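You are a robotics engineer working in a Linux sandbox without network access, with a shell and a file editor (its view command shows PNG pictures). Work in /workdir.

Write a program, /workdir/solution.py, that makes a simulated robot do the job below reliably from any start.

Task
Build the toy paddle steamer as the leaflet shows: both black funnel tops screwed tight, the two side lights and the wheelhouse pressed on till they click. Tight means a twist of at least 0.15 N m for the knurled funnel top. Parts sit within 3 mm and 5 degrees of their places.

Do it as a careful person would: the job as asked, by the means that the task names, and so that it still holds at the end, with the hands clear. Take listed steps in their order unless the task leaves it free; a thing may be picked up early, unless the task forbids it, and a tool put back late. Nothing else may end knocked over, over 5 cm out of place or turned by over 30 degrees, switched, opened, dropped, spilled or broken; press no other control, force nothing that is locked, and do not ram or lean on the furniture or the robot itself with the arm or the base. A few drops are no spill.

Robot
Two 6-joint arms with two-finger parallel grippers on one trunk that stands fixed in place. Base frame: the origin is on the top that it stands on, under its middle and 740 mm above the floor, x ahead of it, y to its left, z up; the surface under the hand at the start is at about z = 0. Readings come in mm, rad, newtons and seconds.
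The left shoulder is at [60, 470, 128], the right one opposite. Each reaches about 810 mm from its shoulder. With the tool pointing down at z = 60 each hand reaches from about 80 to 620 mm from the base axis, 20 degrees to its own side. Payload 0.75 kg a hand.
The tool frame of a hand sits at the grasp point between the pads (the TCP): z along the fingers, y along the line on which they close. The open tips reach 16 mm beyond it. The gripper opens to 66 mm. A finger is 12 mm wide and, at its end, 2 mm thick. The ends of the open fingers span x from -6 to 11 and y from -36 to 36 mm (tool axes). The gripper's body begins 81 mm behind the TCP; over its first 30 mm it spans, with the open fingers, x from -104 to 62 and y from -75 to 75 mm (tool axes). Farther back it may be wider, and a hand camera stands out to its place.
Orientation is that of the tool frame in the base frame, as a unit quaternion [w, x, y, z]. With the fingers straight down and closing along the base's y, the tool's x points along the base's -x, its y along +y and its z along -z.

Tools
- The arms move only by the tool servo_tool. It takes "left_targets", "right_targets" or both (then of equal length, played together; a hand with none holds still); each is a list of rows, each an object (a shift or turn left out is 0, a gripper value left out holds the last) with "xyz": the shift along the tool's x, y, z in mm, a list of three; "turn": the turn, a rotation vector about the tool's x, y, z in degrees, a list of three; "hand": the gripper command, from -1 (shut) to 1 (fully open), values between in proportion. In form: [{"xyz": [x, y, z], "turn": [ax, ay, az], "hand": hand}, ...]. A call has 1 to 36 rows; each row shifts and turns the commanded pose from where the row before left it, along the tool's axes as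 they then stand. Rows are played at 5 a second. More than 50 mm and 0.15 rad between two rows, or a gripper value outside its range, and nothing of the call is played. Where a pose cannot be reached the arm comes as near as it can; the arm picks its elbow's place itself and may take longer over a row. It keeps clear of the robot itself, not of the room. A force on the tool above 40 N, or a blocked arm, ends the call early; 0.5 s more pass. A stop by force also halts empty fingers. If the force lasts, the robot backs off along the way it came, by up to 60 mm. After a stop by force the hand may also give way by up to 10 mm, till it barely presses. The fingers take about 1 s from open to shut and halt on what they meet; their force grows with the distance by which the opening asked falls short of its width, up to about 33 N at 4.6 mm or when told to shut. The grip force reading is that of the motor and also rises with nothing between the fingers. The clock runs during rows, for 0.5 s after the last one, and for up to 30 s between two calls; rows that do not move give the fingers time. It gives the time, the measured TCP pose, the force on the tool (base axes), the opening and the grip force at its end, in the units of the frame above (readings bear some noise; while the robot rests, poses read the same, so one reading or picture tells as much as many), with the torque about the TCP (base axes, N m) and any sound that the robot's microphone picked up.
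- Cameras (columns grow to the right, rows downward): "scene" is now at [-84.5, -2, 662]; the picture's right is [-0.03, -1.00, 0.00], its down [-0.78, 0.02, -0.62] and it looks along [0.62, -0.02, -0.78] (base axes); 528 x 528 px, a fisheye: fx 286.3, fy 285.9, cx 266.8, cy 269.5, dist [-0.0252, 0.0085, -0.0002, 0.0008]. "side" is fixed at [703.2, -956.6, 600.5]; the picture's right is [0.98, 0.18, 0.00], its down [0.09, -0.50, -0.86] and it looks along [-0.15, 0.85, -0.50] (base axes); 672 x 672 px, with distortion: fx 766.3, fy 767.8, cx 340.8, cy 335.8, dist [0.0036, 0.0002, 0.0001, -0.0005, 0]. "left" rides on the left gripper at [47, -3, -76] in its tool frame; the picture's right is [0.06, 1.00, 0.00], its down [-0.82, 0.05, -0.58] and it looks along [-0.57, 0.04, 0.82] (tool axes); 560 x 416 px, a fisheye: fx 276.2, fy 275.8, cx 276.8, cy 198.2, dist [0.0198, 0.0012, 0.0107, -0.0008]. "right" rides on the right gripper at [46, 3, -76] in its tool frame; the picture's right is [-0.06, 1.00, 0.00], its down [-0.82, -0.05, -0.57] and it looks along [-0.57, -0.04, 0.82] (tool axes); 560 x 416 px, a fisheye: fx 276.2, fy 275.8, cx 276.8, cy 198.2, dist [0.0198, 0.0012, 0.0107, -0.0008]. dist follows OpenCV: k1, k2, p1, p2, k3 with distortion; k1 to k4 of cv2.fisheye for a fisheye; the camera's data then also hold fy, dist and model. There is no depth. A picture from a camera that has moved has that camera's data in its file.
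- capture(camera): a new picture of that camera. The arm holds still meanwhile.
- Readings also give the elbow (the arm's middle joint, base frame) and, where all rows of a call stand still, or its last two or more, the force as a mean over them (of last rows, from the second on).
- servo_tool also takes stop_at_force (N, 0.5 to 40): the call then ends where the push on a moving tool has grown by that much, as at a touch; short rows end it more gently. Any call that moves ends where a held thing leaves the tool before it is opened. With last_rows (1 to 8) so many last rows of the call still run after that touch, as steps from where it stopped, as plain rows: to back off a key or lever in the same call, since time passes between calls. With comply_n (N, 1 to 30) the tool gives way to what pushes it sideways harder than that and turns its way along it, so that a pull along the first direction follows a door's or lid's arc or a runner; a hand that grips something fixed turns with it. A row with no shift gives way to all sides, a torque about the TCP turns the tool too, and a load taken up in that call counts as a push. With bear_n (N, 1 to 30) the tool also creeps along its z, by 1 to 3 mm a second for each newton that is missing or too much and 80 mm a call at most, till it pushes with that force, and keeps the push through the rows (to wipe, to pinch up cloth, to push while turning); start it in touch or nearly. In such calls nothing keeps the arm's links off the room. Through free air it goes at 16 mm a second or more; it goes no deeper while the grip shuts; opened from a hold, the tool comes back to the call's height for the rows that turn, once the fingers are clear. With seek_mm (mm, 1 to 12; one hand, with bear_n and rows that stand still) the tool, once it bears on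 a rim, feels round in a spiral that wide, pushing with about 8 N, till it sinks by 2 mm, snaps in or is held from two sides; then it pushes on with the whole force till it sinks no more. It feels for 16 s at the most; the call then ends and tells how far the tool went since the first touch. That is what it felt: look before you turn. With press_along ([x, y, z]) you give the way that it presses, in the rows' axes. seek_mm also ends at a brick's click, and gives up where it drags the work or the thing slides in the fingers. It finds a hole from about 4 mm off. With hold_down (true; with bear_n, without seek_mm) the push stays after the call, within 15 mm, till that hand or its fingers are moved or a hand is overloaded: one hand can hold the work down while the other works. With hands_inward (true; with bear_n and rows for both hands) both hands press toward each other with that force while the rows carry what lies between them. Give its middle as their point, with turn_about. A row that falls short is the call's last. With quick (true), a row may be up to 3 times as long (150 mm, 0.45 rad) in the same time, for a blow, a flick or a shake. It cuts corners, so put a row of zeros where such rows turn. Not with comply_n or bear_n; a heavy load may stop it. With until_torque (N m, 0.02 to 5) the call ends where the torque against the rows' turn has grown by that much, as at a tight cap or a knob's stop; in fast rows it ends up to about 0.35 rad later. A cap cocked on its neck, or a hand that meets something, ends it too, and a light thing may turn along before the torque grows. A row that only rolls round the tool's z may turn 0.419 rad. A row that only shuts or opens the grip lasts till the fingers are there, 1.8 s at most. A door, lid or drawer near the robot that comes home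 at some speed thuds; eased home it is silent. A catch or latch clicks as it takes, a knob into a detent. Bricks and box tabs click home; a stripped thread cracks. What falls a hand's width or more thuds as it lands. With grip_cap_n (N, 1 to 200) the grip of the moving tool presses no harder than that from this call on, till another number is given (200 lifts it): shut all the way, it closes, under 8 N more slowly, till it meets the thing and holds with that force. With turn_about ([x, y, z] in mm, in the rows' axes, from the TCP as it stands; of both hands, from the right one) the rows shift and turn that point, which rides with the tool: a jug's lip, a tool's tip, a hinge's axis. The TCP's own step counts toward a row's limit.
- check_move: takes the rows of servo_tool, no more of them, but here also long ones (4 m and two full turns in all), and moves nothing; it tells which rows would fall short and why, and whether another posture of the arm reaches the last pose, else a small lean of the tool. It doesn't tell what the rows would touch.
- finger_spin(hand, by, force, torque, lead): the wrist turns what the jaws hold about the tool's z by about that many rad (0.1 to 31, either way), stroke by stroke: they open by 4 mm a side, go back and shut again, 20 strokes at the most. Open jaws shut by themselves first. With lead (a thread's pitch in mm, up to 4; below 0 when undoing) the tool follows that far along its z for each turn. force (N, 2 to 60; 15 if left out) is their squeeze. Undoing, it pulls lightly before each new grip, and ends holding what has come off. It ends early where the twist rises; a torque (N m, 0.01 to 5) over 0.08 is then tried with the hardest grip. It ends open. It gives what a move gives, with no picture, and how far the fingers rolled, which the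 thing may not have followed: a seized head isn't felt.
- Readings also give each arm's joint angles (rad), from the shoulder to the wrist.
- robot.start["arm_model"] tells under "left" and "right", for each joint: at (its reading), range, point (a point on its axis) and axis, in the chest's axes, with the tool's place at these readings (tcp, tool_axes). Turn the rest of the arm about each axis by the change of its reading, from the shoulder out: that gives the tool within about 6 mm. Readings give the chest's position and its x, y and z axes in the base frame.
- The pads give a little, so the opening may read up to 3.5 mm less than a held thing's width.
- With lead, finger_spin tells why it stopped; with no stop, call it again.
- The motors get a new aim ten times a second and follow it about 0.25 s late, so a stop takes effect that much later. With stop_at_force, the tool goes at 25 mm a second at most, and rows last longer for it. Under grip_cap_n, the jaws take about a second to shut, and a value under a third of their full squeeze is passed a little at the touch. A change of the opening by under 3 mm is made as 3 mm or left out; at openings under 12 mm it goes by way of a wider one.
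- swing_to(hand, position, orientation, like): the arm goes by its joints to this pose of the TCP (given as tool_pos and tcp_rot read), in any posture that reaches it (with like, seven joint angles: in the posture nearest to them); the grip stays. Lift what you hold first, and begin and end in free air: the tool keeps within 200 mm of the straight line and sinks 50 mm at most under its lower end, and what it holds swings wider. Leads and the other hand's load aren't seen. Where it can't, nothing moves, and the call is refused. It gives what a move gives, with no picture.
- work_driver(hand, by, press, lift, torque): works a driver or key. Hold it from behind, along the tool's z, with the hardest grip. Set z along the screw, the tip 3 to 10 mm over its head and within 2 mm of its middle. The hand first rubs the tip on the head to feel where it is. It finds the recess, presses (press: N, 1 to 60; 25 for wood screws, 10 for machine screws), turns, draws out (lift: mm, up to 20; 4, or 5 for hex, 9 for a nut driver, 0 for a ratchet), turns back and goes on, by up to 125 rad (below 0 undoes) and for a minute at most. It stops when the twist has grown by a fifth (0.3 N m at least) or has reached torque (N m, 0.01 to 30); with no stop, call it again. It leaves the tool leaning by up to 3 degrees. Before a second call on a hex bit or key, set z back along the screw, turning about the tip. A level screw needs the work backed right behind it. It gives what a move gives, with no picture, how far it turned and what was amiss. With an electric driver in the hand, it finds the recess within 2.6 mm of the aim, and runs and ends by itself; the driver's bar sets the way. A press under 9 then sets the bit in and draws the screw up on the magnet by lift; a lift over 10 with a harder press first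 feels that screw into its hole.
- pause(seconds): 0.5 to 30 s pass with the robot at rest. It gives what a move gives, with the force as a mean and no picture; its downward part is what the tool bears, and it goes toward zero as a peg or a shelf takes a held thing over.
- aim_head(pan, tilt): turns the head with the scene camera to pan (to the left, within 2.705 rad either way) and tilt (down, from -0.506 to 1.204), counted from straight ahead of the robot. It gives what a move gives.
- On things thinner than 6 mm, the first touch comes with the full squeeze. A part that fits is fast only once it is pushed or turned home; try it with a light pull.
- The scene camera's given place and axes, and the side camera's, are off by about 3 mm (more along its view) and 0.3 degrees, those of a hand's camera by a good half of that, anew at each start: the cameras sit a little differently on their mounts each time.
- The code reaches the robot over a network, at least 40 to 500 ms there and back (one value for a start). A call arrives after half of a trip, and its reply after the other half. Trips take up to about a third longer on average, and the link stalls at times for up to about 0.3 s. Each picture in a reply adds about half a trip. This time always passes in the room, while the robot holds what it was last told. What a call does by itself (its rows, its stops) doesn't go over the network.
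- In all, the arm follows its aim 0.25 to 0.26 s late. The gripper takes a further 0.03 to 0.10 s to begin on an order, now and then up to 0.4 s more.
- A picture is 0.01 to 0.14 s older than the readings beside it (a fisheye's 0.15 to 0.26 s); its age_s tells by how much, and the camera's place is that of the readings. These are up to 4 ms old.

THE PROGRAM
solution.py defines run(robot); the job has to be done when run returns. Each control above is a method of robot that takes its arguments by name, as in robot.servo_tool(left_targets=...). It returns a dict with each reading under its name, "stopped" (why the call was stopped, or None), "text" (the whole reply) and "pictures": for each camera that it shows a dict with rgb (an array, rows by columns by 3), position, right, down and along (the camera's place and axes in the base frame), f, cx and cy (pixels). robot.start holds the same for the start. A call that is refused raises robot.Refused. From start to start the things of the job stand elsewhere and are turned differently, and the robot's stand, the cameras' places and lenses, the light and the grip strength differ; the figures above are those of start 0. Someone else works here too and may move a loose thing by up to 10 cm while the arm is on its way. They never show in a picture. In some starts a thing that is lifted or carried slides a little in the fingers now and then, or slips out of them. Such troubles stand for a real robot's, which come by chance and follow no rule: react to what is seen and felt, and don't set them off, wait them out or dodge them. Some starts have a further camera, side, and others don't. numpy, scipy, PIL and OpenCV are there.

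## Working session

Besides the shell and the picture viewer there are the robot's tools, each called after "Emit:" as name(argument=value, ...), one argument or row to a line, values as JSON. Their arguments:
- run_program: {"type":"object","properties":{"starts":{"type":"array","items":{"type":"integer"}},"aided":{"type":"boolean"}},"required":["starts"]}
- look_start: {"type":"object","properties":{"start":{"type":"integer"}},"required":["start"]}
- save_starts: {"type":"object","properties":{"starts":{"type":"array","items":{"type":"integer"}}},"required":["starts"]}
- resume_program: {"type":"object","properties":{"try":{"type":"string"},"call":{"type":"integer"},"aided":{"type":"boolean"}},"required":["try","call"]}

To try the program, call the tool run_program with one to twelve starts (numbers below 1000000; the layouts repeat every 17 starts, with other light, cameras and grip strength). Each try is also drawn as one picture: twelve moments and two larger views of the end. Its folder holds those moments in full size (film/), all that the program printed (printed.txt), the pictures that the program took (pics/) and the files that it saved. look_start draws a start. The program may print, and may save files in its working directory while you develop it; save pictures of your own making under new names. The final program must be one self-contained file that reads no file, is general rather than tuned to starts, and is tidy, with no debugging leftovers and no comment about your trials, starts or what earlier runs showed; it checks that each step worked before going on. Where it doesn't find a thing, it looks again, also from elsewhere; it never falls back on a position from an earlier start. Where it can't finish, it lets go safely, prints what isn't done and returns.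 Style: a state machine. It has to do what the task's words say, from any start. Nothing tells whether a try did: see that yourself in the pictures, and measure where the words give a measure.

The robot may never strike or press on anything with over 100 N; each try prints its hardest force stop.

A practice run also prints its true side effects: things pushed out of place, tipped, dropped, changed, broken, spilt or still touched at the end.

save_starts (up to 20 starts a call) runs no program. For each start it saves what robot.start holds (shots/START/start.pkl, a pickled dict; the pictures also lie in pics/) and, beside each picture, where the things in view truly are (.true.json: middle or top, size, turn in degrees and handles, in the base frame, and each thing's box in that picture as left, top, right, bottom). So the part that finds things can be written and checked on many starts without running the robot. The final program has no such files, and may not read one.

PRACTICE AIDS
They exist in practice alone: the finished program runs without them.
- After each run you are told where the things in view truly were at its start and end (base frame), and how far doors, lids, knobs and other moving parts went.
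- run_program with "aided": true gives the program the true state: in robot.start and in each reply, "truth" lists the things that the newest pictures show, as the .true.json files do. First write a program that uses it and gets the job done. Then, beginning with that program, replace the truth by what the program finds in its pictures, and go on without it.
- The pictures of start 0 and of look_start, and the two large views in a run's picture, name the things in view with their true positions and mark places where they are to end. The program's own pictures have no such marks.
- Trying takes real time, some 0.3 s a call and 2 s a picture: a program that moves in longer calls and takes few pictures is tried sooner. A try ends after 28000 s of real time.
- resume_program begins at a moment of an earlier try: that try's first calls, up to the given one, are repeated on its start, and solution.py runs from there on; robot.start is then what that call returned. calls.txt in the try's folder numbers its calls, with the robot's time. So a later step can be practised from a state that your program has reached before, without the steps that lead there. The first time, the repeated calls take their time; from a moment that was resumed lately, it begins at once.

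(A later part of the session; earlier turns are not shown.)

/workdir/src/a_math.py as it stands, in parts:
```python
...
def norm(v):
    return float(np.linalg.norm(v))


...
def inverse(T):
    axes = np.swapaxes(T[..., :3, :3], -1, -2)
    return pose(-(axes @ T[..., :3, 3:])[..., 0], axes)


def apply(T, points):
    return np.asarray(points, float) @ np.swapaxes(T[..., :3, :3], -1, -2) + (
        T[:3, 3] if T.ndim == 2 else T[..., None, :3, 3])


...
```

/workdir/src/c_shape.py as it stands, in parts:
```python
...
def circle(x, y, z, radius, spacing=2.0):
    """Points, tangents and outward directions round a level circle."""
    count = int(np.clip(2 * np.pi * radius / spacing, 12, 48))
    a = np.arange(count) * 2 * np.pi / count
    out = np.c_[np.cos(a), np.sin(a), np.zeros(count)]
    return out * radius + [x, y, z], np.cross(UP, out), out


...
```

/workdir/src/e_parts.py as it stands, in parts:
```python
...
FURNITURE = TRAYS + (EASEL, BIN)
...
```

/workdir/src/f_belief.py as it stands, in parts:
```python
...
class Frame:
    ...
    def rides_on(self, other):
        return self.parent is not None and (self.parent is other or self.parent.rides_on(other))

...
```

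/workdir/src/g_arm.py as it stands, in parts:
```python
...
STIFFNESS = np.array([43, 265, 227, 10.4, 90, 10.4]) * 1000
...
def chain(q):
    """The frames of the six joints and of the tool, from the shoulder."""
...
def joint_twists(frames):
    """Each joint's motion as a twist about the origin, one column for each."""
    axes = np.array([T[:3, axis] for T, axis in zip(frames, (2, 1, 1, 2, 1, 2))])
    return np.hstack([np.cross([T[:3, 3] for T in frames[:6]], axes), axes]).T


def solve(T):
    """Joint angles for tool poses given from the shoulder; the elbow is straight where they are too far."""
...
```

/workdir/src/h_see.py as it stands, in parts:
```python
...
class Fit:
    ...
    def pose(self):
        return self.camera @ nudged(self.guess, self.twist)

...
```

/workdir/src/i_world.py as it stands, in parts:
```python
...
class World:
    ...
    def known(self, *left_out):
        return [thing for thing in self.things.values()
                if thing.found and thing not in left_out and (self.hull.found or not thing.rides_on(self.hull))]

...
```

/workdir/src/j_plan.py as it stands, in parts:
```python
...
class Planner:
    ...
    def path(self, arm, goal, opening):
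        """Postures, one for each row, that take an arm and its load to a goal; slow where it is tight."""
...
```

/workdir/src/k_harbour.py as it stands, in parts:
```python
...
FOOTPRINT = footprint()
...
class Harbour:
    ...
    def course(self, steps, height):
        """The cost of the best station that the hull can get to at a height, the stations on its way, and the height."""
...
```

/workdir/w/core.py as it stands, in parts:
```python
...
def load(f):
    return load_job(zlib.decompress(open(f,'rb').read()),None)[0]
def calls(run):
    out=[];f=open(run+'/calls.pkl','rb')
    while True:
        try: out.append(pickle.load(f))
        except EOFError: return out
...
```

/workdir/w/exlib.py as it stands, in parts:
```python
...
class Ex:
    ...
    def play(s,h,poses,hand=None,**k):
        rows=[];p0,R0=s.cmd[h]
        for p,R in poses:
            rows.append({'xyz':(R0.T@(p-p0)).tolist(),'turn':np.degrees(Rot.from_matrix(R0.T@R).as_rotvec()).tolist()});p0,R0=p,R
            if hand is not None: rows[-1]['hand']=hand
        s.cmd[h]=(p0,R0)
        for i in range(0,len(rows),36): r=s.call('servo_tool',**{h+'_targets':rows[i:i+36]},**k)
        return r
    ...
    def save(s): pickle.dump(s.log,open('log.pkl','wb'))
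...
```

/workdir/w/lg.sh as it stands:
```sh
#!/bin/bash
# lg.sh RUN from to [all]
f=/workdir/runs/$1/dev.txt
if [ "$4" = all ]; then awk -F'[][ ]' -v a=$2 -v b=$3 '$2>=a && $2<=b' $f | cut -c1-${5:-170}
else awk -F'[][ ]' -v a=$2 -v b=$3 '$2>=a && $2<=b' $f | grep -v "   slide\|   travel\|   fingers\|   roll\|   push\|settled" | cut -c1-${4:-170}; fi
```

```bash
cd /workdir/w; cat core.py; cat dev.py | head -150
```

```text
import glob,os
for _f in sorted(glob.glob('/workdir/src/[a-z]_*.py'))+['/workdir/w/dev.py']:
    exec(compile(open(_f).read(),os.path.basename(_f),'exec'))
np.set_printoptions(precision=2,suppress=True,linewidth=200)
VERBOSE=[False]
def dlog(*a):
    if VERBOSE[0]: print(*a)
def load(f):
    return load_job(zlib.decompress(open(f,'rb').read()),None)[0]
def calls(run):
    out=[];f=open(run+'/calls.pkl','rb')
    while True:
        try: out.append(pickle.load(f))
        except EOFError: return out
import json
def picture_of(run,n):
    job,_,c,_=load_job(zlib.decompress(open(f'{run}/w{n:03d}.pkl','rb').read()),None)
    cs=[x for x in calls(run) if x[0]>c]
    cap=next(x for x in cs if x[1]=='capture');name=cap[2]['camera'];data=dict(cap[3]['pictures'][name])
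    for x in cs:
        if x is cap: break
        for a in job.world.arms: a.note(x[3])
    js=[f for f in sorted(glob.glob(f'{run}/pics/*_{name}.json')) if np.allclose(json.load(open(f))['position'],data['position'],atol=.06)]
    same=[x for x in calls(run) if x[1]=='capture' and x[2]['camera']==name and np.allclose(x[3]['pictures'][name]['position'],data['position'],atol=.06)]
    k=[x[0] for x in same].index(cap[0])
    data['rgb']=cv2.imread(js[k-len(same)][:-5]+'.png')[:,:,::-1].copy()
    return job,name,data
def replay(run,n,stock=True):
    run=run if run[0] in './' else '/workdir/runs/'+run
    job,name,data=picture_of(run,n)
    view=job.world.view(name,data)
    if stock: view.take_stock(next(a for a in job.world.arms if a.name==name))
    return job,view


# ======================= development layer =======================
import base64, io, os, pickle, sys, time, traceback, zlib
np.set_printoptions(precision=1, suppress=True, linewidth=220)
DEV = dict(calls=0, t=0.0, log=[], pics=0, states=0, F=dict(left=0, right=0))
def dlog(*a):
    with open("dev.txt", "a") as f:
        print("[%d %.0f]" % (DEV["calls"], DEV["t"]), *a, file=f)
def shared_objects():
    out = {}
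    for name, kind in THINGS.items():
        out["k" + name] = kind
    for n, step in enumerate(STEPS):
        out["s%d" % n] = step
    return out
class DevPickler(pickle.Pickler):
    def __init__(self, f):
        super().__init__(f); self.ids = {id(v): k for k, v in shared_objects().items()}
    def persistent_id(self, o):
        if isinstance(o, Spy): return "robot"
        return self.ids.get(id(o))
    def reducer_override(self, o):
        if isinstance(o, type) and globals().get(o.__name__) is o and o.__module__ == Job.__module__:
            return (eval, ("__import__('builtins').DEVNS[%r]" % o.__name__,))
        return NotImplemented
class DevUnpickler(pickle.Unpickler):
    def __init__(self, f, robot):
        super().__init__(f); self.robot = robot
    def persistent_load(self, k):
        return self.robot if k == "robot" else shared_objects()[k]
import builtins
builtins.DEVNS = globals()
def dump_job(job, state):
    f = io.BytesIO(); DevPickler(f).dump((job, state, DEV["calls"], DEV["pics"])); return f.getvalue()
def load_job(data, robot):
    return DevUnpickler(io.BytesIO(data), robot).load()
class Spy:
    def __init__(self, robot):
        self.robot, self.start, self.Refused = robot, robot.start, robot.Refused
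    def __getattr__(self, name):
        def call(**k):
            r = getattr(self.robot, name)(**k)
            DEV["calls"] += 1; DEV["t"] = r.get("t", DEV["t"])
            if "left_ft_force" in r: DEV["F"] = {h: np.array(r[h + "_ft_force"]) for h in ("left", "right")}
            light = {a: b for a, b in r.items() if a != "pictures"}
            if name == "capture":
                light["pictures"] = {c: {a: b for a, b in p.items() if a != "rgb"} for c, p in r["pictures"].items()}
            with open("calls.pkl", "ab") as f: pickle.dump((DEV["calls"], name, k, light), f)
            odd = [l for l in r["text"].split("\n") if any(w in l.lower() for w in ("sound", "reach", "click", "thud", "heard", "short"))]
            if r.get("stopped") or odd or name == "finger_spin": dlog("   !!", name, r.get("stopped"), odd if name != "finger_spin" else r["text"][:260].replace("\n", "|"))
            return r
        return call
def draw(view, k=2):
    im = cv2.resize((np.clip(view.picture.rgb, 0, 1)[:, :, ::-1] * 255).astype(np.uint8), None, fx=k, fy=k, interpolation=cv2.INTER_CUBIC)
    for th, f in view.fits.items():
        if not f.count: continue
        for p, dd, ww in zip(f.outline.pixels, f.misfit, f.sure):
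            cv2.circle(im, tuple(int(round(v * k + (k - 1) / 2)) for v in p), 1, (0, 0, 255) if ww == 0 else (0, 255, 0) if abs(dd) < .8 else (255, 0, 255), -1)
        p = f.outline.pixels.mean(0) * k
        cv2.putText(im, f'{th.name[:9]} {f.score:.2f}', (int(p[0]) + 8, int(p[1])), 0, .45, (0, 255, 255) if f.good else (0, 0, 255), 1, cv2.LINE_AA)
    return im
def brief(view):
    return " ".join(f'{th.name.replace(" ", "")[:7]}:{f.score:.2f}{"" if f.good else "!"}' for th, f in view.fits.items() if f.count)
def wrap_method(cls, name, after, before=None):
    old = getattr(cls, name)
    def new(self, *a, **k):
        pre = before(self, *a, **k) if before else None
        out = old(self, *a, **k)
        after(self, out, pre, *a, **k)
        return out
    new.__name__ = name
    setattr(cls, name, new)
def after_look(job, view, pre, arm):
    DEV["pics"] += 1
    cv2.imwrite("v%03d.jpg" % DEV["pics"], draw(view), [cv2.IMWRITE_JPEG_QUALITY, 88])
    now = {t.name for t in job.world.known()}
    dlog("  look v%03d" % DEV["pics"], arm.name, brief(view), *(["+%s" % sorted(now - pre)] if now - pre else []), *(["-%s" % sorted(pre - now)] if pre - now else []))
def before_look(job, arm):
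    open("w%03d.pkl" % (DEV["pics"] + 1), "wb").write(zlib.compress(dump_job(job, "look"), 1))
    return {t.name for t in job.world.known()}
wrap_method(Job, "look", after_look, before_look)
def off(drive, T):
    return apply(drive.arm.tool.pose(), TIP) - apply(T, TIP)
wrap_method(Drive, "slide", lambda d, o, p, T, *a, **k: dlog("    slide", d.arm.name[0], "by", -p, "off", off(d, T), "ang %.0f" % (1000 * norm(difference(T, d.arm.tool.pose())[3:])), "F", DEV["F"][d.arm.name], *([] if k.get("free", True) else ["touch"])), lambda d, T, *a, **k: off(d, T))
wrap_method(Drive, "travel", lambda d, o, p, path, *a, **k: dlog("    travel", d.arm.name[0], len(path), "at", d.arm.tool.pose()[:3, 3].round(), "q", (d.arm.q * 100).round().astype(int), "off", off(d, d.arm.frames(path[-1])[2]), "bias", (d.bias * 1000).round().astype(int)))
wrap_method(Drive, "push", lambda d, o, p, pt, f, *a, **k: dlog("    push", f, "moved", d.arm.tool.pose()[:3, 3] - p, "F", DEV["F"][d.arm.name]), lambda d, *a, **k: d.arm.tool.pose()[:3, 3])
wrap_method(Drive, "fix_aim", lambda d, o, p: dlog("    fix_aim"))
wrap_method(Planner, "peek", lambda s, T, p, arm, over: dlog("  peek", difference(T, over) * (1, 1, 1, 57, 57, 57)))
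wrap_method(Drive, "roll", lambda d, o, p, a: dlog("    roll %.2f -> %.2f q6 %.2f w %.1f" % (a, o, d.arm.q[5], d.arm.width), "base %.2f" % np.median(d.drags or 0), DEV["F"][d.arm.name], d.arm.tool.pose()[:3, 3]))
wrap_method(Drive, "fingers", lambda d, o, p, w, *a: dlog("    fingers", round(float(w), 1), "->", d.arm.width))
def say_carry(c):
    if c is None: return "None"
    T = c.thing.pose() @ c.grip
    return f"{c.thing.name} {c.arm.name} cost {c.cost:.1f} lean {np.degrees(np.arccos(-T[2, 2])):.0f} griptilt {np.degrees(np.arccos(np.clip(-c.grip[2, 2], -1, 1))):.0f} w {c.width} at {T[:3, 3].round()} stop {None if c.stop is None else (c.stop[:3, 3].round(), c.stop[:3, 2].round(1))}"
wrap_method(Planner, "carry", lambda s, c, p, step: dlog("  plan", say_carry(c), "%.1fs" % (time.process_time() - p)), lambda *a: time.process_time())
def stations(course):
    return None if course is None else (len(course), [np.r_[T[:2, 3], np.degrees(heading(T[:3, 0]))].round() for T in course[[0, -1]]])
def ends(c): return None if c is None else (len(c), [(v * (1, 1, 57.3)).round() for v in c[[0, -1]]])
wrap_method(Harbour, "course", lambda s, c, p, steps, h: c[0] < s.costs(s.now[None], steps)[0] and dlog("  course", h, ends(c[1]), "cost %.1f now %.1f" % (c[0], s.costs(s.now[None], steps)[0]), "%.1fs" % (time.process_time() - p)), lambda *a: time.process_time())
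wrap_method(Harbour, "towing", lambda s, c, p, *a: dlog("  towing", say_carry(c[0]), ends(c[1])))
wrap_method(View, "reconsider", lambda s, c, p, th: c and dlog("  FLIPPED", th.name))
def seat_errors(job):
    out = []
    for step in STEPS:
        th = job.world.things[step.part]
        if th.rides_on(job.world.hull):
            seat = job.world.seat(step)
            out.append((step.part, job.world.hull.pose()[:3, :3].T @ (th.pose()[:3, 3] - seat[:3, 3]), round(float(np.degrees(between(th.pose()[:3, 2], seat[:3, 2]))), 1)))
    return out
def dev_run(job, state):
    began = time.time()
    while state:
        name = state.__name__
        DEV["states"] += 1
        open("s%04d_%s.pkl" % (DEV["calls"], name), "wb").write(zlib.compress(dump_job(job, name), 1))
        dlog(name.upper(), job.todo[0].part if job.todo else "", "try %.1f" % job.tries, "h %.1f" % job.height() if job.todo else "", station(job.world.hull.pose()) * (1, 1, 57.3))
        if dev_stop(job, name): break
        try:
            state = state()
        except Setback as e:
            dlog("SETBACK", e); print("setback", DEV["calls"], name, job.todo[0].part if job.todo else "", str(e)[:70])
            state = job.recover
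        pass
    dlog("END", seat_errors(job))
    print("t %.0f calls %d pics %d real %.0f left %d" % (DEV["t"], DEV["calls"], DEV["pics"], time.time() - began, len(job.todo)))
def dev_stop(job, name):
    return False
RESUME = None
def run(robot):
    spy = Spy(robot)
    try:
        if RESUME:
            job, name, DEV["calls"], DEV["pics"] = load_job(zlib.decompress(base64.b64decode(RESUME[min(RESUME, key=lambda t: abs(t - robot.start["t"]))])), spy)
            job.setbacks = 0; job.stalled = getattr(job, "stalled", False); job.planner.shunned = getattr(job.planner, "shunned", [])
            for d in job.drives.values(): d.drags = getattr(d, "drags", [])
            for arm in job.world.arms:
                if arm.name + "_width" in robot.start: arm.note(robot.start)
        else:
            job, name = Job(spy), "survey"
        dev_run(job, getattr(job, name))
    except Exception:
        dlog(traceback.format_exc()); print(traceback.format_exc()[-600:])
wrap_method(Drive, "settle", lambda d, o, p, T, tol, point=TIP, *a, **k: dlog("    settled", tol, "in", DEV["calls"] - p, "off", apply(d.arm.tool.pose(), point) - apply(T, point), "ang %.0f" % (1000 * norm(difference(T, d.arm.tool.pose())[3:]))), lambda *a, **k: DEV["calls"])
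wrap_method(Job, "lower", lambda j, o, p, rim, end: dlog("  lower from %.1f to %.1f" % (rim, end), o, "h %.1f" % j.height(), "xy", (j.part.pose() - j.world.seat(j.step))[:2, 3]))
wrap_method(View, "hunt", lambda v, o, p, th: dlog("  hunt", th.name, v.saw(th), station(th.pose())))
def say_seat(w, out, pre, step):
    th, seat = w.things[step.part], w.seat(step)
    dlog("  seated", out, w.hull.pose()[:3, :3].T @ (th.pose()[:3, 3] - seat[:3, 3]), round(float(np.degrees(between(th.pose()[:3, 2], seat[:3, 2]))), 1))
wrap_method(World, "seated", say_seat)
```

```bash
cd /workdir/w; cat > t54.py <<'EOF'
from core import *
rows=[]
for run in sorted(glob.glob('/workdir/runs/03[4-9]_start*')):
    if not os.path.exists(run+'/calls.pkl'): continue
    for n,name,k,r in calls(run):
        if name!='servo_tool': continue
        h='left' if 'left_targets' in k else 'right'
        w,x,y,z=r[h+'_tcp_rot']
        T=pose(r[h+'_tool_pos'],Rotation.from_quat([x,y,z,w]).as_matrix())
        q=solve(inverse(pose((60,470*(1 if h=='left' else -1),128)))@T)
        fr=chain(q); J=joint_twists([pose(-fr[6][:3,3])@F for F in fr])
        tau=play(q)*STIFFNESS
        A=np.linalg.inv(J.T)[:3]*tau
        s=np.array(np.meshgrid(*[(-1,1)]*6)).reshape(6,-1)
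        bound=np.linalg.norm(A@s,axis=0).max()
        rows.append((q[2],q[4],bound,norm(r[h+'_ft_force']),bool(r['stopped']) and 'force' in str(r['stopped']),norm(fr[6][:2,3]),int(run.split('start')[1]),n, h=='left'))
rows=np.array(rows,float);np.save('t54.npy',rows)
print(len(rows))
for lo in np.arange(0.4,1.3,0.05):
    m=(rows[:,0]>=lo)&(rows[:,0]<lo+.05)
    if m.any(): print('q3 %.2f n %d F p50 %.0f p90 %.0f max %.0f bound p50 %.0f stops %d'%(lo,m.sum(),*np.percentile(rows[m,3],[50,90,100]),np.median(rows[m,2]),rows[m,4].sum()))
print(rows[rows[:,4]>0])
EOF
python t54.py; grep -l "passed its limit" ../runs/*/dev.txt | xargs grep -c "!! servo_tool stopped in row.*passed its limit"
```

```text
8679
q3 0.40 n 13 F p50 18 p90 21 max 22 bound p50 126 stops 0
q3 0.45 n 31 F p50 19 p90 23 max 33 bound p50 101 stops 0
q3 0.50 n 24 F p50 19 p90 24 max 29 bound p50 88 stops 1
q3 0.55 n 27 F p50 19 p90 22 max 25 bound p50 73 stops 1
q3 0.60 n 40 F p50 19 p90 23 max 26 bound p50 60 stops 1
q3 0.65 n 70 F p50 16 p90 22 max 27 bound p50 54 stops 0
q3 0.70 n 205 F p50 15 p90 21 max 25 bound p50 49 stops 0
q3 0.75 n 265 F p50 15 p90 21 max 29 bound p50 45 stops 1
q3 0.80 n 301 F p50 13 p90 20 max 30 bound p50 40 stops 0
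q3 0.85 n 336 F p50 14 p90 20 max 27 bound p50 37 stops 1
q3 0.90 n 432 F p50 12 p90 19 max 24 bound p50 34 stops 0
q3 0.95 n 501 F p50 9 p90 17 max 23 bound p50 31 stops 0
q3 1.00 n 420 F p50 8 p90 16 max 24 bound p50 29 stops 0
q3 1.05 n 458 F p50 8 p90 16 max 23 bound p50 26 stops 0
q3 1.10 n 419 F p50 6 p90 14 max 18 bound p50 24 stops 0
q3 1.15 n 350 F p50 9 p90 15 max 23 bound p50 24 stops 0
q3 1.20 n 272 F p50 7 p90 14 max 23 bound p50 22 stops 0
q3 1.25 n 285 F p50 7 p90 14 max 18 bound p50 20 stops 0
[[  0.51   1.25  89.36  19.27   1.   660.66  84.   667.     1.  ]
 [  0.78   0.67  53.73   4.83   1.   717.22  84.   747.     1.  ]
 [  0.59   0.82  78.24  25.22   1.   722.56  84.   875.     1.  ]
 [  0.63   0.82  70.51  22.6    1.   714.36  84.   894.     1.  ]
 [  0.89   0.66  44.4   23.4    1.   704.01  84.   916.     1.  ]]
../runs/024_start22/dev.txt:2
../runs/026_start41/dev.txt:3
../runs/027_start42/dev.txt:6
../runs/027_start64/dev.txt:5
../runs/032_start81/dev.txt:1
../runs/039_start84/dev.txt:5
```

```bash
cd /workdir/runs; for r in 024_start22 026_start41 027_start42 027_start64 032_start81; do echo == $r; awk '/^\[[0-9]+ [0-9]+\] [A-Z_]+ /{st=$0} /towing|  plan /{pl=$0} /!! servo_tool stopped in row.*passed its limit/{print substr(st,1,70); print substr(pl,1,130); print substr(prev,1,120); print substr($0,1,70)} {prev=$0}' $r/dev.txt; done; cd ../w; ./lg.sh 039_start84 744 750 all 160;  ./lg.sh 039_start84 870 878 all 160
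```

```text
== 024_start22
[186 314] PEEK [640.5  93.7  36.9] {'left': array([ 21.2, -13. , -16.4

[186 314] PEEK [640.5  93.7  36.9] {'left': array([ 21.2, -13. , -16.4]), 'right': array([ 2. ,  1.3, 29.4])} 14.8
[187 315]    !! servo_tool stopped in row 2 (left hand): the force on 
[188 316] RECOVER green light try 2.0 h -25.6 [354.7 -66.8  88. ]

[191 319]   look v035 left captain:0.00! greenli:0.57 smalltr:0.25!
[192 323]    !! servo_tool stopped in row 11 (left hand): the force on
== 026_start41
[166 348] PRESS green light try 3.0 h 3.7 [369.8 -12.   86.5]
[138 304]   plan green light left cost 1.5 lean 10 griptilt 10 w 16.0 at [471. 457.  23.] stop None 0.4s
[173 356]     push 32 moved [-0.1 -0.1  0.1] F [ 3.9 -4.9 38.2]
[174 358]    !! servo_tool stopped in row 2 (left hand): the force on 
[190 383] PRESS green light try 4.0 h 5.3 [401.7  17.1  85.2]
[138 304]   plan green light left cost 1.5 lean 10 griptilt 10 w 16.0 at [471. 457.  23.] stop None 0.4s
[197 391]     push 32 moved [-0.1 -0.1 -0.1] F [ 7.8 -8.  36.1]
[198 392]    !! servo_tool stopped in row 2 (left hand): the force on 
[210 404] PRESS green light try 5.0 h 2.9 [401.9  17.   85.1]
[138 304]   plan green light left cost 1.5 lean 10 griptilt 10 w 16.0 at [471. 457.  23.] stop None 0.4s
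[217 412]     push 32 moved [-0.1 -0.   0.2] F [ 3.5 -5.9 36.2]
[218 413]    !! servo_tool stopped in row 2 (left hand): the force on 
== 027_start42
[191 360] SET_DOWN red light try 1.0 h -3.8 [374.1  19.1  95.4]
[180 333]   plan red light left cost 18.4 lean 17 griptilt 80 w 16.0 at [666. 319.  24.] stop (array([470., 500.,   0.]), array([0
[196 372]     slide l by [ -6.7   2.1 -20.8] off [ 7.2 -2.1 20.7] ang 40 F [-5.5 -4.  35.2]
[197 374]    !! servo_tool stopped in row 3 (left hand): the force on 
[205 383] SET_DOWN red light try 2.0 h 184.0 [373.9  19.4  95.4]
[180 333]   plan red light left cost 18.4 lean 17 griptilt 80 w 16.0 at [666. 319.  24.] stop (array([470., 500.,   0.]), array([0
[208 388]   look v040 left redligh:0.18! wheelho:0.03! captain:0.00! smalltr:0.02! -['captain', 'wheelhouse']
[209 390]    !! servo_tool stopped in row 4 (left hand): the force on 
[217 399] SET_DOWN red light try 3.0 h 189.3 [373.9  19.7  95.5]
[180 333]   plan red light left cost 18.4 lean 17 griptilt 80 w 16.0 at [666. 319.  24.] stop (array([470., 500.,   0.]), array([0
[221 405]     slide l by [ -0.3   1.4 -23.5] off [ 6.8 -2.1 22.1] ang 36 F [-7.2 -4.3 36.6]
[222 407]    !! servo_tool stopped in row 3 (left hand): the force on 
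[230 416] SET_DOWN red light try 4.0 h 185.4 [373.9  19.9  95.5]
[180 333]   plan red light left cost 18.4 lean 17 griptilt 80 w 16.0 at [666. 319.  24.] stop (array([470., 500.,   0.]), array([0
[234 422]     slide l by [ -1.4   2.6 -23.5] off [ 6.5 -2.7 22.6] ang 35 F [-6.6 -4.4 38.7]
[235 424]    !! servo_tool stopped in row 3 (left hand): the force on 
[243 433] SET_DOWN red light try 5.0 h 182.2 [373.8  20.   95.5]
[180 333]   plan red light left cost 18.4 lean 17 griptilt 80 w 16.0 at [666. 319.  24.] stop (array([470., 500.,   0.]), array([0
[246 437]   look v046 left redligh:0.20! smalltr:0.01!
[247 439]    !! servo_tool stopped in row 4 (left hand): the force on 
[255 448] SET_DOWN red light try 6.0 h 187.5 [373.8  20.2  95.5]
[180 333]   plan red light left cost 18.4 lean 17 griptilt 80 w 16.0 at [666. 319.  24.] stop (array([470., 500.,   0.]), array([0
[259 455]     slide l by [ -1.    2.4 -25.5] off [ 8.3 -2.3 24.5] ang 43 F [-0.8 -3.6 39.5]
[260 456]    !! servo_tool stopped in row 4 (left hand): the force on 
== 027_start64
[400 684] TOW aft funnel try 1.0 h -79.5 [ 489.3 -100.    43.9]
[400 684]   towing hull left cost 6.2 lean 50 griptilt 50 w 9.1 at [506. -78. 140.] stop None (51, [array([ 489., -100.,   44.]), 
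[409 709]     slide l by [ 0.4 -0.  16. ] off [ -0.9   0.8 -21.8] ang 41 F [ 22.5 -31.7  -3. ]
[410 711]    !! servo_tool stopped in row 3 (left hand): the force on 
[414 718] TOW aft funnel try 1.0 h -79.6 [489.5 -95.3  44. ]
[414 718]   towing hull left cost 7.9 lean 50 griptilt 50 w 9.1 at [507. -73. 140.] stop None (50, [array([489., -95.,  44.]), arr
[424 740]     settled 2 in 2 off [ 0.1 -1.1 -7.6] ang 15
[425 741]    !! servo_tool stopped in row 4 (left hand): the force on 
[429 748] TOW aft funnel try 1.0 h -79.6 [484.3 -87.1  43.9]
[429 748]   towing hull left cost 6.5 lean 40 griptilt 40 w 9.1 at [502. -66. 105.] stop None (48, [array([484., -87.,  44.]), arr
[438 767]     slide l by [-0. -0. 60.] off [ -0.6   1.5 -16.9] ang 31 F [-2.4  0.7 -4.9]
[439 768]    !! servo_tool stopped in row 3 (left hand): the force on 
[443 774] TOW aft funnel try 1.0 h -79.6 [479.5 -79.2  44.1]
[443 774]   towing hull left cost 4.6 lean 40 griptilt 40 w 9.1 at [498. -58. 105.] stop None (49, [array([479., -79.,  44.]), arr
[450 790]     slide l by [-0. -0. 60.] off [ -0.7   1.9 -14.6] ang 27 F [-17.1  19.  -10.2]
[451 791]    !! servo_tool stopped in row 2 (left hand): the force on 
[489 841] TOW fore funnel try 1.0 h -79.7 [475.5 -73.2  44.4]
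[489 841]   towing hull left cost 5.2 lean 40 griptilt 40 w 9.1 at [493. -52. 105.] stop None (48, [array([475., -73.,  44.]), arr
[499 859]     settled 2 in 2 off [-0.8 -1.  -9. ] ang 14
[500 861]    !! servo_tool stopped in row 6 (left hand): the force on 
== 032_start81
[405 670] TOW aft funnel try 1.0 h -79.9 [512.8 -96.5  74.5]
[405 670]   towing hull left cost 10.4 lean 60 griptilt 60 w 9.1 at [ 502. -120.  139.] stop None (50, [array([513., -96.,  74.]),
[416 696]     settled 2 in 2 off [ -0.9   0.6 -17.8] ang 28
[417 698]    !! servo_tool stopped in row 4 (left hand): the force on 
[744 1207]     slide l by [-0. -0. 60.] off [  0.1   0.6 -17.5] ang 32 F [ -1.6   1.1 -12. ]
[745 1208]     slide l by [-0.3 -0.2 17.3] off [  0.2   1.2 -19.4] ang 34 F [ 14.  -21.6  -7.6]
[746 1209]     slide l by [-0.2 -1.2 19.4] off [ -2.8  -3.4 -14.4] ang 23 F [  8.3 -10.1 -13.6]
[746 1209]     settled 2 in 2 off [ -2.8  -3.4 -14.4] ang 23
[747 1211]    !! servo_tool stopped in row 5 (left hand): the force on the tool passed its limit at 40 N (the readings are from after the stop); the commanded p
[748 1212]     fix_aim
[749 1215]     slide l by [ -0.   -0.  -37.7] off [-0.1  0.4  6.2] ang 11 F [-3.6  5.4 -1.9] touch
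[749 1215] SETBACK stopped in row 5 (left hand): the force on the tool passed its limit at 40 N (the readings are from after the stop); the commanded pose is no
[749 1215] RECOVER aft funnel try 0.0 h -79.3 [541.4 -65.1  64.1]
[750 1216]     push 0 moved [ 0.2  0.3 -1. ] F [ 5.5 -9.3 -8. ]
[870 1394]     fingers 0.0 -> 6.9
[871 1397]     slide l by [-0. -0. 60.] off [  0.9   2.2 -20.4] ang 43 F [  1.3  -1.2 -13. ]
[872 1398]     slide l by [-1.  -1.8 20.3] off [ -2.6  -1.3 -10.1] ang 21 F [ 12.  -18.5  -6.1]
[873 1400]     slide l by [ 2.6  1.3 10.1] off [ 1.2  1.1 -6.7] ang 14 F [  1.5  -1.6 -12.4]
[873 1400]     settled 2 in 2 off [ 1.2  1.1 -6.7] ang 14
[875 1412]    !! servo_tool stopped in row 20 (left hand): the force on the tool passed its limit at 40 N (the readings are from after the stop); the commanded 
[876 1413]     fix_aim
[877 1416]     slide l by [ -0.   -0.  -28.4] off [ 1.4 -3.1 12.5] ang 26 F [11.2 -5.8  0. ] touch
[877 1416] SETBACK stopped in row 20 (left hand): the force on the tool passed its limit at 40 N (the readings are from after the stop); the commanded pose is n
[877 1416] RECOVER fore funnel try 0.0 h -83.3 [624.5  52.2  28.9]
[878 1417]     push 0 moved [ 0.3 -0.1  0.5] F [13.8 -6.8 -3.6]
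```

```bash
cd /workdir/runs; grep -h "towing hull" 03[3-9]_start*/dev.txt /dev/null | wc -l; for d in 03[2-9]_start*; do grep -B1 "\] TOW " $d/dev.txt | grep towing | sed "s/^/$d /; s/array//g; s/griptilt//; s/stop None//; s/towing hull//" | cut -c1-170; done | awk '{print}' | head -90
```

```text
50
032_start48 [32 72]    right cost 1.2 lean 10  10 w 9.1 at [493. -82.  60.]  (17, [([ 516.,  -68., -145.]), ([ 396.,  -56., -241.])])
032_start48 [379 650]    left cost 1.6 lean 20  20 w 9.1 at [379. -24. 106.]  (13, [([393., -48., 120.]), ([357.,  96., 120.])])
032_start49 [38 83]    left cost 2.8 lean 30  30 w 9.1 at [492.   5.  60.]  (25, [([ 512.,   26., -132.]), ([ 368.,  -10., -270.])])
032_start49 [378 645]    left cost 1.3 lean 10  10 w 9.1 at [372.  20. 105.]  (11, [([371.,  -7.,  90.]), ([383., 113., 114.])])
032_start51 [46 106]    right cost 2.3 lean 30  30 w 9.1 at [519. -20.  60.]  (14, [([541., -35., 143.]), ([385.,  13.,  83.])])
032_start51 [375 628]    left cost 2.7 lean 20  20 w 9.1 at [388.  46. 106.]  (49, [([384.,  18.,  81.]), ([276., 354.,  27.])])
032_start52 [44 102]    right cost 6.5 lean 30  30 w 9.1 at [509. -77.  60.]  (20, [([ 534.,  -65., -157.]), ([ 497.,  -37., -271.])])
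032_start52 [60 147]    left cost 2.2 lean 30  30 w 9.1 at [497.  -7.  61.]  (7, [([497., -36.,  89.]), ([437.,  36.,  59.])])
032_start52 [326 634]    left cost 1.7 lean 20  20 w 9.1 at [453.  59. 106.]  (10, [([438.,  35.,  59.]), ([378., -37.,  89.])])
032_start52 [461 858]    left cost 3.3 lean 30  30 w 9.1 at [376. -10. 106.]  (51, [([377., -39.,  89.]), ([269., 357.,  29.])])
032_start53 [55 116]    right cost 3.3 lean 20  20 w 9.1 at [470. -79.  60.]  (18, [([498., -83.,  -8.]), ([ 378., -107.,   88.])])
032_start53 [450 866]    left cost 2.6 lean 30  30 w 9.1 at [376. -73. 106.]  (33, [([ 376., -102.,   90.]), ([256., 210.,  66.])])
032_start57 [35 76]    left cost 2.3 lean 30  30 w 9.1 at [503. -12.  60.]  (13, [([476., -19.,  11.]), ([356., -31.,  77.])])
032_start57 [336 520]    left cost 1.4 lean 10  10 w 9.1 at [362.   5. 106.]  (34, [([355., -22.,  78.]), ([283., 326.,  48.])])
032_start59 [44 100]    left cost 1.5 lean 20  20 w 9.1 at [524.  58.  60.]  (12, [([500.,  45.,  30.]), ([392.,  21.,  96.])])
032_start59 [370 656]    left cost 9.4 lean 20  20 w 9.1 at [392.  39. 106.]  (14, [([394.,  11.,  95.]), ([461.,  22.,  17.])])
032_start59 [390 701]    left cost 3.1 lean 30  30 w 9.1 at [488.  31. 141.]  (45, [([462.,  22.,  17.]), ([366., 358., -91.])])
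032_start67 [99 194]    right cost 1.7 lean 20  20 w 9.1 at [573. -94.  61.]  (11, [([550., -80., -31.]), ([ 502., -200.,  -37.])])
032_start67 [379 695]    right cost 3.1 lean 0  0 w 9.1 at [ 534. -224.   60.]  (3, [([ 509., -207.,  -38.]), ([ 509., -183.,  -32.])])
032_start70 [41 94]    right cost 4.2 lean 30  30 w 9.1 at [469. -79.  60.]  (18, [([498., -82.,  -8.]), ([ 378., -106.,   88.])])
032_start71 [41 91]    left cost 3.7 lean 40  40 w 9.1 at [516. -42. 105.]  (19, [([ 546.,  -38., -169.]), ([ 366.,   10., -277.])])
032_start71 [352 564]    left cost 1.5 lean 10  10 w 9.1 at [374.  40. 106.]  (34, [([373.,  12.,  92.]), ([301., 360.,  44.])])
032_start72 [35 81]    right cost 3.5 lean 20  20 w 9.1 at [499. -16.  61.]  (17, [([520., -35., -43.]), ([460.,   1.,  53.])])
032_start72 [352 654]    left cost 2.2 lean 20  20 w 9.1 at [478.  24. 106.]  (43, [([462.,   2.,  53.]), ([282., 362.,  35.])])
032_start81 [32 68]    right cost 1.6 lean 20  20 w 9.1 at [469. -58.  60.]  (19, [([473., -31., -99.]), ([ 521., -139., -207.])])
032_start81 [391 638]    right cost 9.8 lean 20  20 w 9.1 at [ 488. -126.  106.]  (14, [([ 512., -138.,  153.]), ([512., -99.,  75.])])
032_start81 [405 670]    left cost 10.4 lean 60  60 w 9.1 at [ 502. -120.  139.]  (50, [([513., -96.,  74.]), ([297., 336.,  32.])])
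032_start81 [421 704]    right cost 2.4 lean 30  30 w 9.1 at [507. -57. 141.]  (10, [([500., -84.,  73.]), ([452.,   0., 121.])])
032_start81 [425 718]    right cost 2.5 lean 30  30 w 9.1 at [523. -71. 141.]  (11, [([513., -95.,  66.]), ([453.,   1., 120.])])
032_start81 [441 746]    left cost 10.5 lean 30  30 w 9.1 at [438.  26. 106.]  (10, [([453.,   2., 120.]), ([489., -34.,  66.])])
032_start81 [462 786]    left cost 4.9 lean 40  40 w 9.1 at [497.  -8. 141.]  (50, [([488., -34.,  65.]), ([296., 338.,  29.])])
036_start5 [59 96]    right cost 5.9 lean 30  30 w 9.1 at [ 608. -108.   60.]  (14, [([598., -81., -67.]), ([ 526.,  -45., -145.])])
039_start60 [41 80]    left cost 1.3 lean 10  10 w 9.1 at [497. 123.  61.]  (19, [([470., 133., -18.]), ([374.,  49.,  84.])])
039_start60 [572 860]    left cost 1.2 lean 0  0 w 9.1 at [374.  65. 106.]  (11, [([368.,  39.,  84.]), ([440., 159.,  48.])])
039_start61 [35 82]    left cost 2.1 lean 30  30 w 9.1 at [522. -19.  60.]  (12, [([532., -46., 108.]), ([400.,   2.,  78.])])
039_start61 [482 871]    left cost 9.9 lean 20  20 w 9.1 at [407.  24. 106.]  (7, [([400.,  -3.,  75.]), ([437.,  -3.,  39.])])
039_start61 [504 917]    left cost 5.2 lean 30  30 w 9.1 at [417. -19. 105.]  (45, [([440.,  -2.,  39.]), ([332., 346., -69.])])
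039_start62 [41 80]    right cost 4.3 lean 30  30 w 9.1 at [531. -17.  60.]  (21, [([558., -29., -25.]), ([366.,  67.,  89.])])
039_start62 [449 686]    left cost 1.2 lean 0  0 w 9.1 at [371.  95. 105.]  (4, [([368.,  69.,  89.]), ([368.,  93.,  95.])])
039_start62 [505 756]    left cost 2.1 lean 0  0 w 9.1 at [367. 119. 141.]  (10, [([367.,  93.,  95.]), ([379., 189., 101.])])
039_start63 [53 104]    right cost 8.6 lean 30  30 w 9.1 at [550. -41.  61.]  (11, [([ 561.,  -14., -112.]), ([ 561.,  -14., -172.])])
039_start63 [72 140]    left cost 7.7 lean 40  40 w 9.1 at [532. -16.  60.]  (14, [([ 562.,  -12., -171.]), ([ 514.,  -28., -249.])])
039_start63 [98 190]    left cost 1.9 lean 30  30 w 9.1 at [505.   1.  60.]  (9, [([516., -26., 112.]), ([420., -26.,  70.])])
039_start63 [491 763]    left cost 1.8 lean 20  20 w 9.1 at [429.   1. 106.]  (10, [([419., -25.,  69.]), ([407.,  59., 123.])])
039_start63 [591 904]    left cost 2.1 lean 0  0 w 9.1 at [394.  82. 141.]  (7, [([407.,  61., 124.]), ([371., 109., 106.])])
039_start65 [32 64]    right cost 1.2 lean 10  10 w 9.1 at [493. -83.  60.]  (17, [([ 516.,  -68., -145.]), ([ 396.,  -56., -241.])])
039_start65 [423 619]    left cost 1.6 lean 20  20 w 9.1 at [385. -34. 106.]  (15, [([398., -58., 119.]), ([350., 110., 119.])])
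039_start66 [32 61]    left cost 2.2 lean 20  20 w 9.1 at [493.   2.  60.]  (23, [([ 512.,   23., -132.]), ([ 368.,   -1., -264.])])
039_start66 [421 664]    left cost 1.2 lean 0  0 w 9.1 at [367.  24. 105.]  (9, [([369.,  -1.,  97.]), ([357.,  95.,  97.])])
039_start68 [32 72]    right cost 2.5 lean 30  30 w 9.1 at [515. -22. 105.]  (14, [([538., -37., 143.]), ([382.,  -1.,  77.])])
039_start68 [502 914]    left cost 2.7 lean 20  20 w 9.1 at [385.  36. 106.]  (48, [([379.,   9.,  78.]), ([271., 357.,  24.])])
039_start69 [49 94]    right cost 6.4 lean 30  30 w 9.1 at [512. -76.  60.]  (20, [([ 537.,  -64., -157.]), ([ 500.,  -36., -271.])])
039_start69 [65 133]    left cost 2.2 lean 30  30 w 9.1 at [499.  -6.  61.]  (7, [([499., -35.,  90.]), ([439.,  37.,  54.])])
039_start69 [527 851]    left cost 1.6 lean 20  20 w 9.1 at [449.  67. 106.]  (11, [([433.,  44.,  55.]), ([373., -28.,  85.])])
039_start69 [676 1047]    left cost 3.2 lean 20  20 w 9.1 at [374.   1. 106.]  (51, [([371., -27.,  85.]), ([263., 357.,  31.])])
039_start74 [29 58]    left cost 2.2 lean 30  30 w 9.1 at [503.  -7.  60.]  (13, [([476., -14.,  12.]), ([356., -26.,  78.])])
039_start74 [455 747]    left cost 1.4 lean 10  10 w 9.1 at [360.   8. 106.]  (33, [([353., -19.,  79.]), ([305., 353.,  61.])])
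039_start75 [35 70]    right cost 2.1 lean 20  20 w 9.1 at [491. -19. 106.]  (11, [([490., -48.,  86.]), ([370., -12.,  86.])])
039_start75 [252 425]    right cost 1.2 lean 10  10 w 9.1 at [370.  15. 106.]  (4, [([368., -14.,  87.]), ([368., -50.,  87.])])
039_start75 [318 536]    right cost 4.2 lean 10  10 w 9.1 at [367. -20. 106.]  (3, [([365., -49.,  87.]), ([365., -25.,  87.])])
039_start75 [566 875]    left cost 1.3 lean 10  10 w 9.1 at [368.   2. 106.]  (8, [([366., -25.,  87.]), ([390.,  59.,  99.])])
039_start75 [583 904]    left cost 1.2 lean 0  0 w 9.1 at [387.  85. 105.]  (8, [([390.,  60.,  99.]), ([366.,  84.,  87.])])
039_start76 [44 88]    left cost 1.5 lean 20  20 w 9.1 at [523.  62.  61.]  (13, [([498.,  49.,  30.]), ([402.,  37., 102.])])
039_start76 [197 326]    left cost 1.1 lean 10  10 w 9.1 at [397.  58.  61.]  (5, [([401.,  32., 101.]), ([365., -16.,  83.])])
039_start76 [262 444]    right cost 1.2 lean 10  10 w 9.1 at [368.  10. 106.]  (5, [([364., -18.,  83.]), ([364., -66.,  77.])])
039_start76 [331 559]    right cost 4.1 lean 10  10 w 9.1 at [372. -38. 106.]  (6, [([365., -67.,  78.]), ([365.,  -7.,  84.])])
039_start76 [509 808]    left cost 9.6 lean 20  20 w 9.1 at [368.  20. 106.]  (10, [([365.,  -8.,  84.]), ([444.,  12.,  30.])])
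039_start76 [528 844]    left cost 4.0 lean 20  20 w 9.1 at [422.  -2. 106.]  (47, [([446.,  12.,  30.]), ([362., 360., -90.])])
039_start84 [29 61]    right cost 1.7 lean 20  20 w 9.1 at [572. -95.  61.]  (12, [([549., -81., -31.]), ([ 501., -213.,  -31.])])
039_start84 [635 1006]    right cost 8.9 lean 20  20 w 9.1 at [ 508. -242.  106.]  (15, [([ 484., -227.,  -32.]), ([496., -59., -32.])])
039_start84 [653 1041]    left cost 9.1 lean 30  30 w 9.1 at [474. -41. 106.]  (46, [([499., -57., -32.]), ([283., 315.,  22.])])
039_start84 [672 1075]    right cost 3.5 lean 30  30 w 9.1 at [517. -69. 141.]  (22, [([494., -54., -32.]), ([ 422., -102.,   88.])])
039_start84 [693 1118]    right cost 9.9 lean 20  20 w 9.1 at [425. -74. 106.]  (8, [([ 423., -101.,   87.]), ([507., -98.,  74.])])
039_start84 [716 1157]    right cost 11.0 lean 30  30 w 9.1 at [517. -70. 105.]  (3, [([510., -96.,  73.]), ([534., -80.,  66.])])
039_start84 [733 1182]    left cost 7.5 lean 60  60 w 9.1 at [539. -50. 139.]  (65, [([533., -78.,  66.]), ([305., 330.,  12.])])
039_start84 [819 1305]    right cost 2.4 lean 30  30 w 9.1 at [555. -43. 106.]  (12, [([543., -67.,  64.]), ([ 423., -103.,   88.])])
039_start84 [839 1339]    right cost 9.9 lean 20  20 w 9.1 at [424. -72. 106.]  (7, [([ 423., -100.,   89.]), ([469., -78.,  53.])])
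039_start84 [861 1374]    left cost 9.3 lean 60  60 w 9.1 at [482. -49. 139.]  (68, [([469., -75.,  52.]), ([301., 333.,  10.])])
039_start84 [880 1420]    left cost 6.3 lean 50  50 w 9.1 at [646.  69. 104.]  (51, [([624.,  52.,  29.]), ([300., 328.,  11.])])
039_start84 [899 1448]    left cost 14.8 lean 60  60 w 9.1 at [636.  77. 139.]  (14, [([617.,  62.,  30.]), ([510.,  -5., -24.])])
039_start84 [902 1456]    left cost 8.0 lean 60  60 w 9.1 at [642.  73. 134.]  (54, [([624.,  51.,  34.]), ([276., 315.,  16.])])
```

```bash
cd /workdir/runs; ls 039_start84 | grep -v "^[vws][0-9]" ; ls 039_start84/film | head -20; cat ../w/t51.py; cat ../w/fake.py | head -120
```

```text
calls.pkl
calls.txt
dev.txt
film
film.png
pics
printed.txt
solution.py
00_0s.png
01_54s.png
02_114s.png
03_197s.png
04_322s.png
05_519s.png
06_731s.png
07_954s.png
08_1175s.png
09_1446s.png
10_1718s.png
11_2111s.png
from core import *
import sys,time,re
for run in sorted(glob.glob('../runs/027_start*')):
  for f in sorted(glob.glob(run+'/s*_tow.pkl')):
    job=load(f);w=job.world;p=job.planner;p.restless=0;p.shunned=[]
    if job.tows: continue
    h=Harbour(w);old=station(job.course[-1])
    c,course=h.plan(p,job.todo,False)
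    new=None if c is None else station(course[-1])
    print(f[8:],job.step.part,'old',old*(1,1,57.3),'%.1f %.1f'%(h.costs(old[None],job.todo)[0],h.elbowing(old[None],job.todo)[0]),'new',*([None] if new is None else [new*(1,1,57.3),'%.1f %.1f'%(h.costs(new[None],job.todo)[0],h.elbowing(new[None],job.todo)[0])]))
# offline rehearsal: kinematic robot, the surveyed world taken as true, no pictures, no contact
import os;os.environ['OPENBLAS_NUM_THREADS']='1'
from core import *
import core,sys,tempfile
class FakeView:
    def saw(s,t): return t.found
    def reconsider(s,t): return False
    def left_its_place(s,t): return False
    def follow(s,t,*a): return True
    def __getattr__(s,n): return lambda *a,**k: True
class Fake:
    class Refused(Exception): pass
    def __init__(s,job):
        s.job=job;s.q={a.name:a.q.copy() for a in job.world.arms};s.T={a.name:chain(job.drives[a].aim)[6] for a in job.world.arms}
        s.w={'left':66,'right':66};s.t=0;s.hits={};s.state='';s.looks=0
    def rep(s):
        r=dict(stopped=None,text='',t=s.t);DEV['t']=s.t
        for a in s.job.world.arms:
            T=a.shoulder@chain(s.q[a.name])[6];h=a.name
            r.update({h+'_tool_pos':T[:3,3],h+'_tcp_rot':np.roll(Rotation.from_matrix(T[:3,:3]).as_quat(),1),h+'_width':s.w[h],h+'_joint angles':[0]*7,h+'_ft_force':[0,0,0],h+'_torque':[0,0,0]})
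        return r
    def follow(s,a):
        h=a.name;aim=solve(s.T[h]);c=aim-sag(aim);s.q[h]=np.clip(s.q[h],c-play(aim),c+play(aim))
        w=s.job.world
        if s.state in("press","screw","start_thread","wind_back"): return
        mine=w.family(s.job.carry.thing) if s.job.carry and s.state in('tow','take','release','insert','set_down','recover') else []
        for th in w.known(*mine):
            g=gaps([th.placed()],s.job.planner.balls(a,s.q[h],s.w[h]),np.r_[BALLS[:,3],LINK_RADII-8]).min()
            if g<-.5: k=(s.job.todo[0].part if s.job.todo else '',s.state,th.name);s.hits[k]=min(s.hits.get(k,0),round(g,1))
    def servo_tool(s,**k):
        for a in s.job.world.arms:
            for row in k.get(a.name+'_targets',[]):
                assert norm(row.get('xyz',[0]))<50 and norm(rad(row.get('turn',[0])))<(.15 if any(row.get('turn',[0,0])[:2]) else .419)
                s.T[a.name]=s.T[a.name]@pose(row.get('xyz',[0,0,0]),rot(rad(row.get('turn',[0,0,0]))));s.t+=.2
                if 'hand' in row:
                    assert abs(row['hand'])<=1
                    s.w[a.name]=max(33*(row['hand']+1),s.job.carry.width-1.5 if row['hand']==-1 and s.job.carry else 0)
                s.follow(a)
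        s.t+=.8;return s.rep()
    def swing_to(s,hand,position,orientation,like):
        a=[a for a in s.job.world.arms if a.name==hand][0]
        s.T[hand]=inverse(a.shoulder)@pose(position,Rotation.from_quat(np.roll(orientation,-1)).as_matrix());s.follow(a);return s.rep()
    def pause(s,**k): s.t+=1;return s.rep()
    aim_head=pause
def rehearse(f):
    job=load(f);R=Fake(job);job.robot=R;job.planner=Planner(job.world);job.setbacks=0
    for d in job.drives.values(): d.robot=R;d.bias*=0;d.drags=[]
    def look(arm): R.t+=2;R.looks+=1;return FakeView()
    job.look=look;job.look_around=lambda:None
    def screw(): return job.release
    def press(): return job.release
    job.screw=screw;job.press=press
    state=job.choose;notes=[];t0=time.time()
    while state:
        R.state=state.__name__;dlog(R.state.upper(),job.todo[0].part if job.todo else '')
        if R.state=='tow': notes.append('T')
        if R.state=='rake': notes.append('RAKE')
        if R.state=='set_down': notes.append('s')
        if R.state=='insert': notes.append('%s%s%.0f'%(job.step.part.replace('aft ','a').replace('fore ','f')[:3],job.arm.name[0].upper(),job.carry.cost))
        try: state=state()
        except Setback as e: notes.append('[%s: %s]'%(R.state,e));state=job.recover
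    print(f.split('/')[-2],'t %.0f looks %d cpu %.0f'%(R.t,R.looks,time.time()-t0),' '.join(notes),R.hits or '',flush=True)
if __name__=='__main__':
    if '-v' in sys.argv: core.VERBOSE[0]=True
    for d in sys.argv[1:]:
        if d!='-v': rehearse(d if d.endswith('pkl') else sorted(glob.glob(f'/workdir/runs/{d}/s*_choose.pkl'))[0])
```

View /workdir/runs/039_start84/film/07_954s.png

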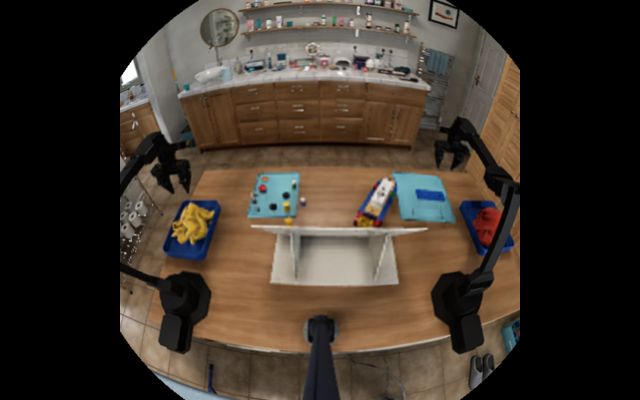

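```bash
cd /workdir/w; cat > t55.py <<'EOF'
from core import *
import sys
def topview(job,extra=(),name='t.png'):
    w=job.world;k=0.7
    im=np.full((int(900*k),int(1700*k),3),255,np.uint8)
    def px(p): return int((850-p[1])*k),int((880-p[0])*k)
    for x in range(0,900,100): cv2.line(im,px((x,-850)),px((x,850)),(230,230,230));cv2.putText(im,str(x),px((x,840)),0,.35,(0,0,0))
    for y in range(-800,801,100): cv2.line(im,px((0,y)),px((880,y)),(230,230,230));cv2.putText(im,str(y),px((0,y)),0,.35,(0,0,0))
    for th in w.known():
        P=apply(th.pose(),th.kind.probes)
        hull=cv2.convexHull(np.array([px(p) for p in P]));cv2.polylines(im,[hull],True,(200,0,0) if th.kind in FURNITURE else (0,0,0),1)
        if not th.rides_on(w.hull): cv2.putText(im,th.name[:8],px(th.pose()[:3,3]),0,.35,(0,100,0))
    for a in w.arms:
        cv2.circle(im,px(a.shoulder[:3,3]),int(115*k),(0,0,0),1)
        for r in (500,600): cv2.circle(im,px(a.shoulder[:3,3]),int(r*k),(180,180,255),1)
    for T,c in extra:
        cv2.polylines(im,[cv2.convexHull(np.array([px(p) for p in apply(T,FOOTPRINT)]))],True,c,1)
    cv2.imwrite(name,im)
if __name__=='__main__':
    job=load(sys.argv[1]);ex=[]
    if job.course is not None: ex=[(T,(0,0,255)) for T in job.course[::8]]
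    topview(job,ex)
EOF
python t55.py ../runs/039_start84/s0653_tow.pkl
```

```text
(no output)
```

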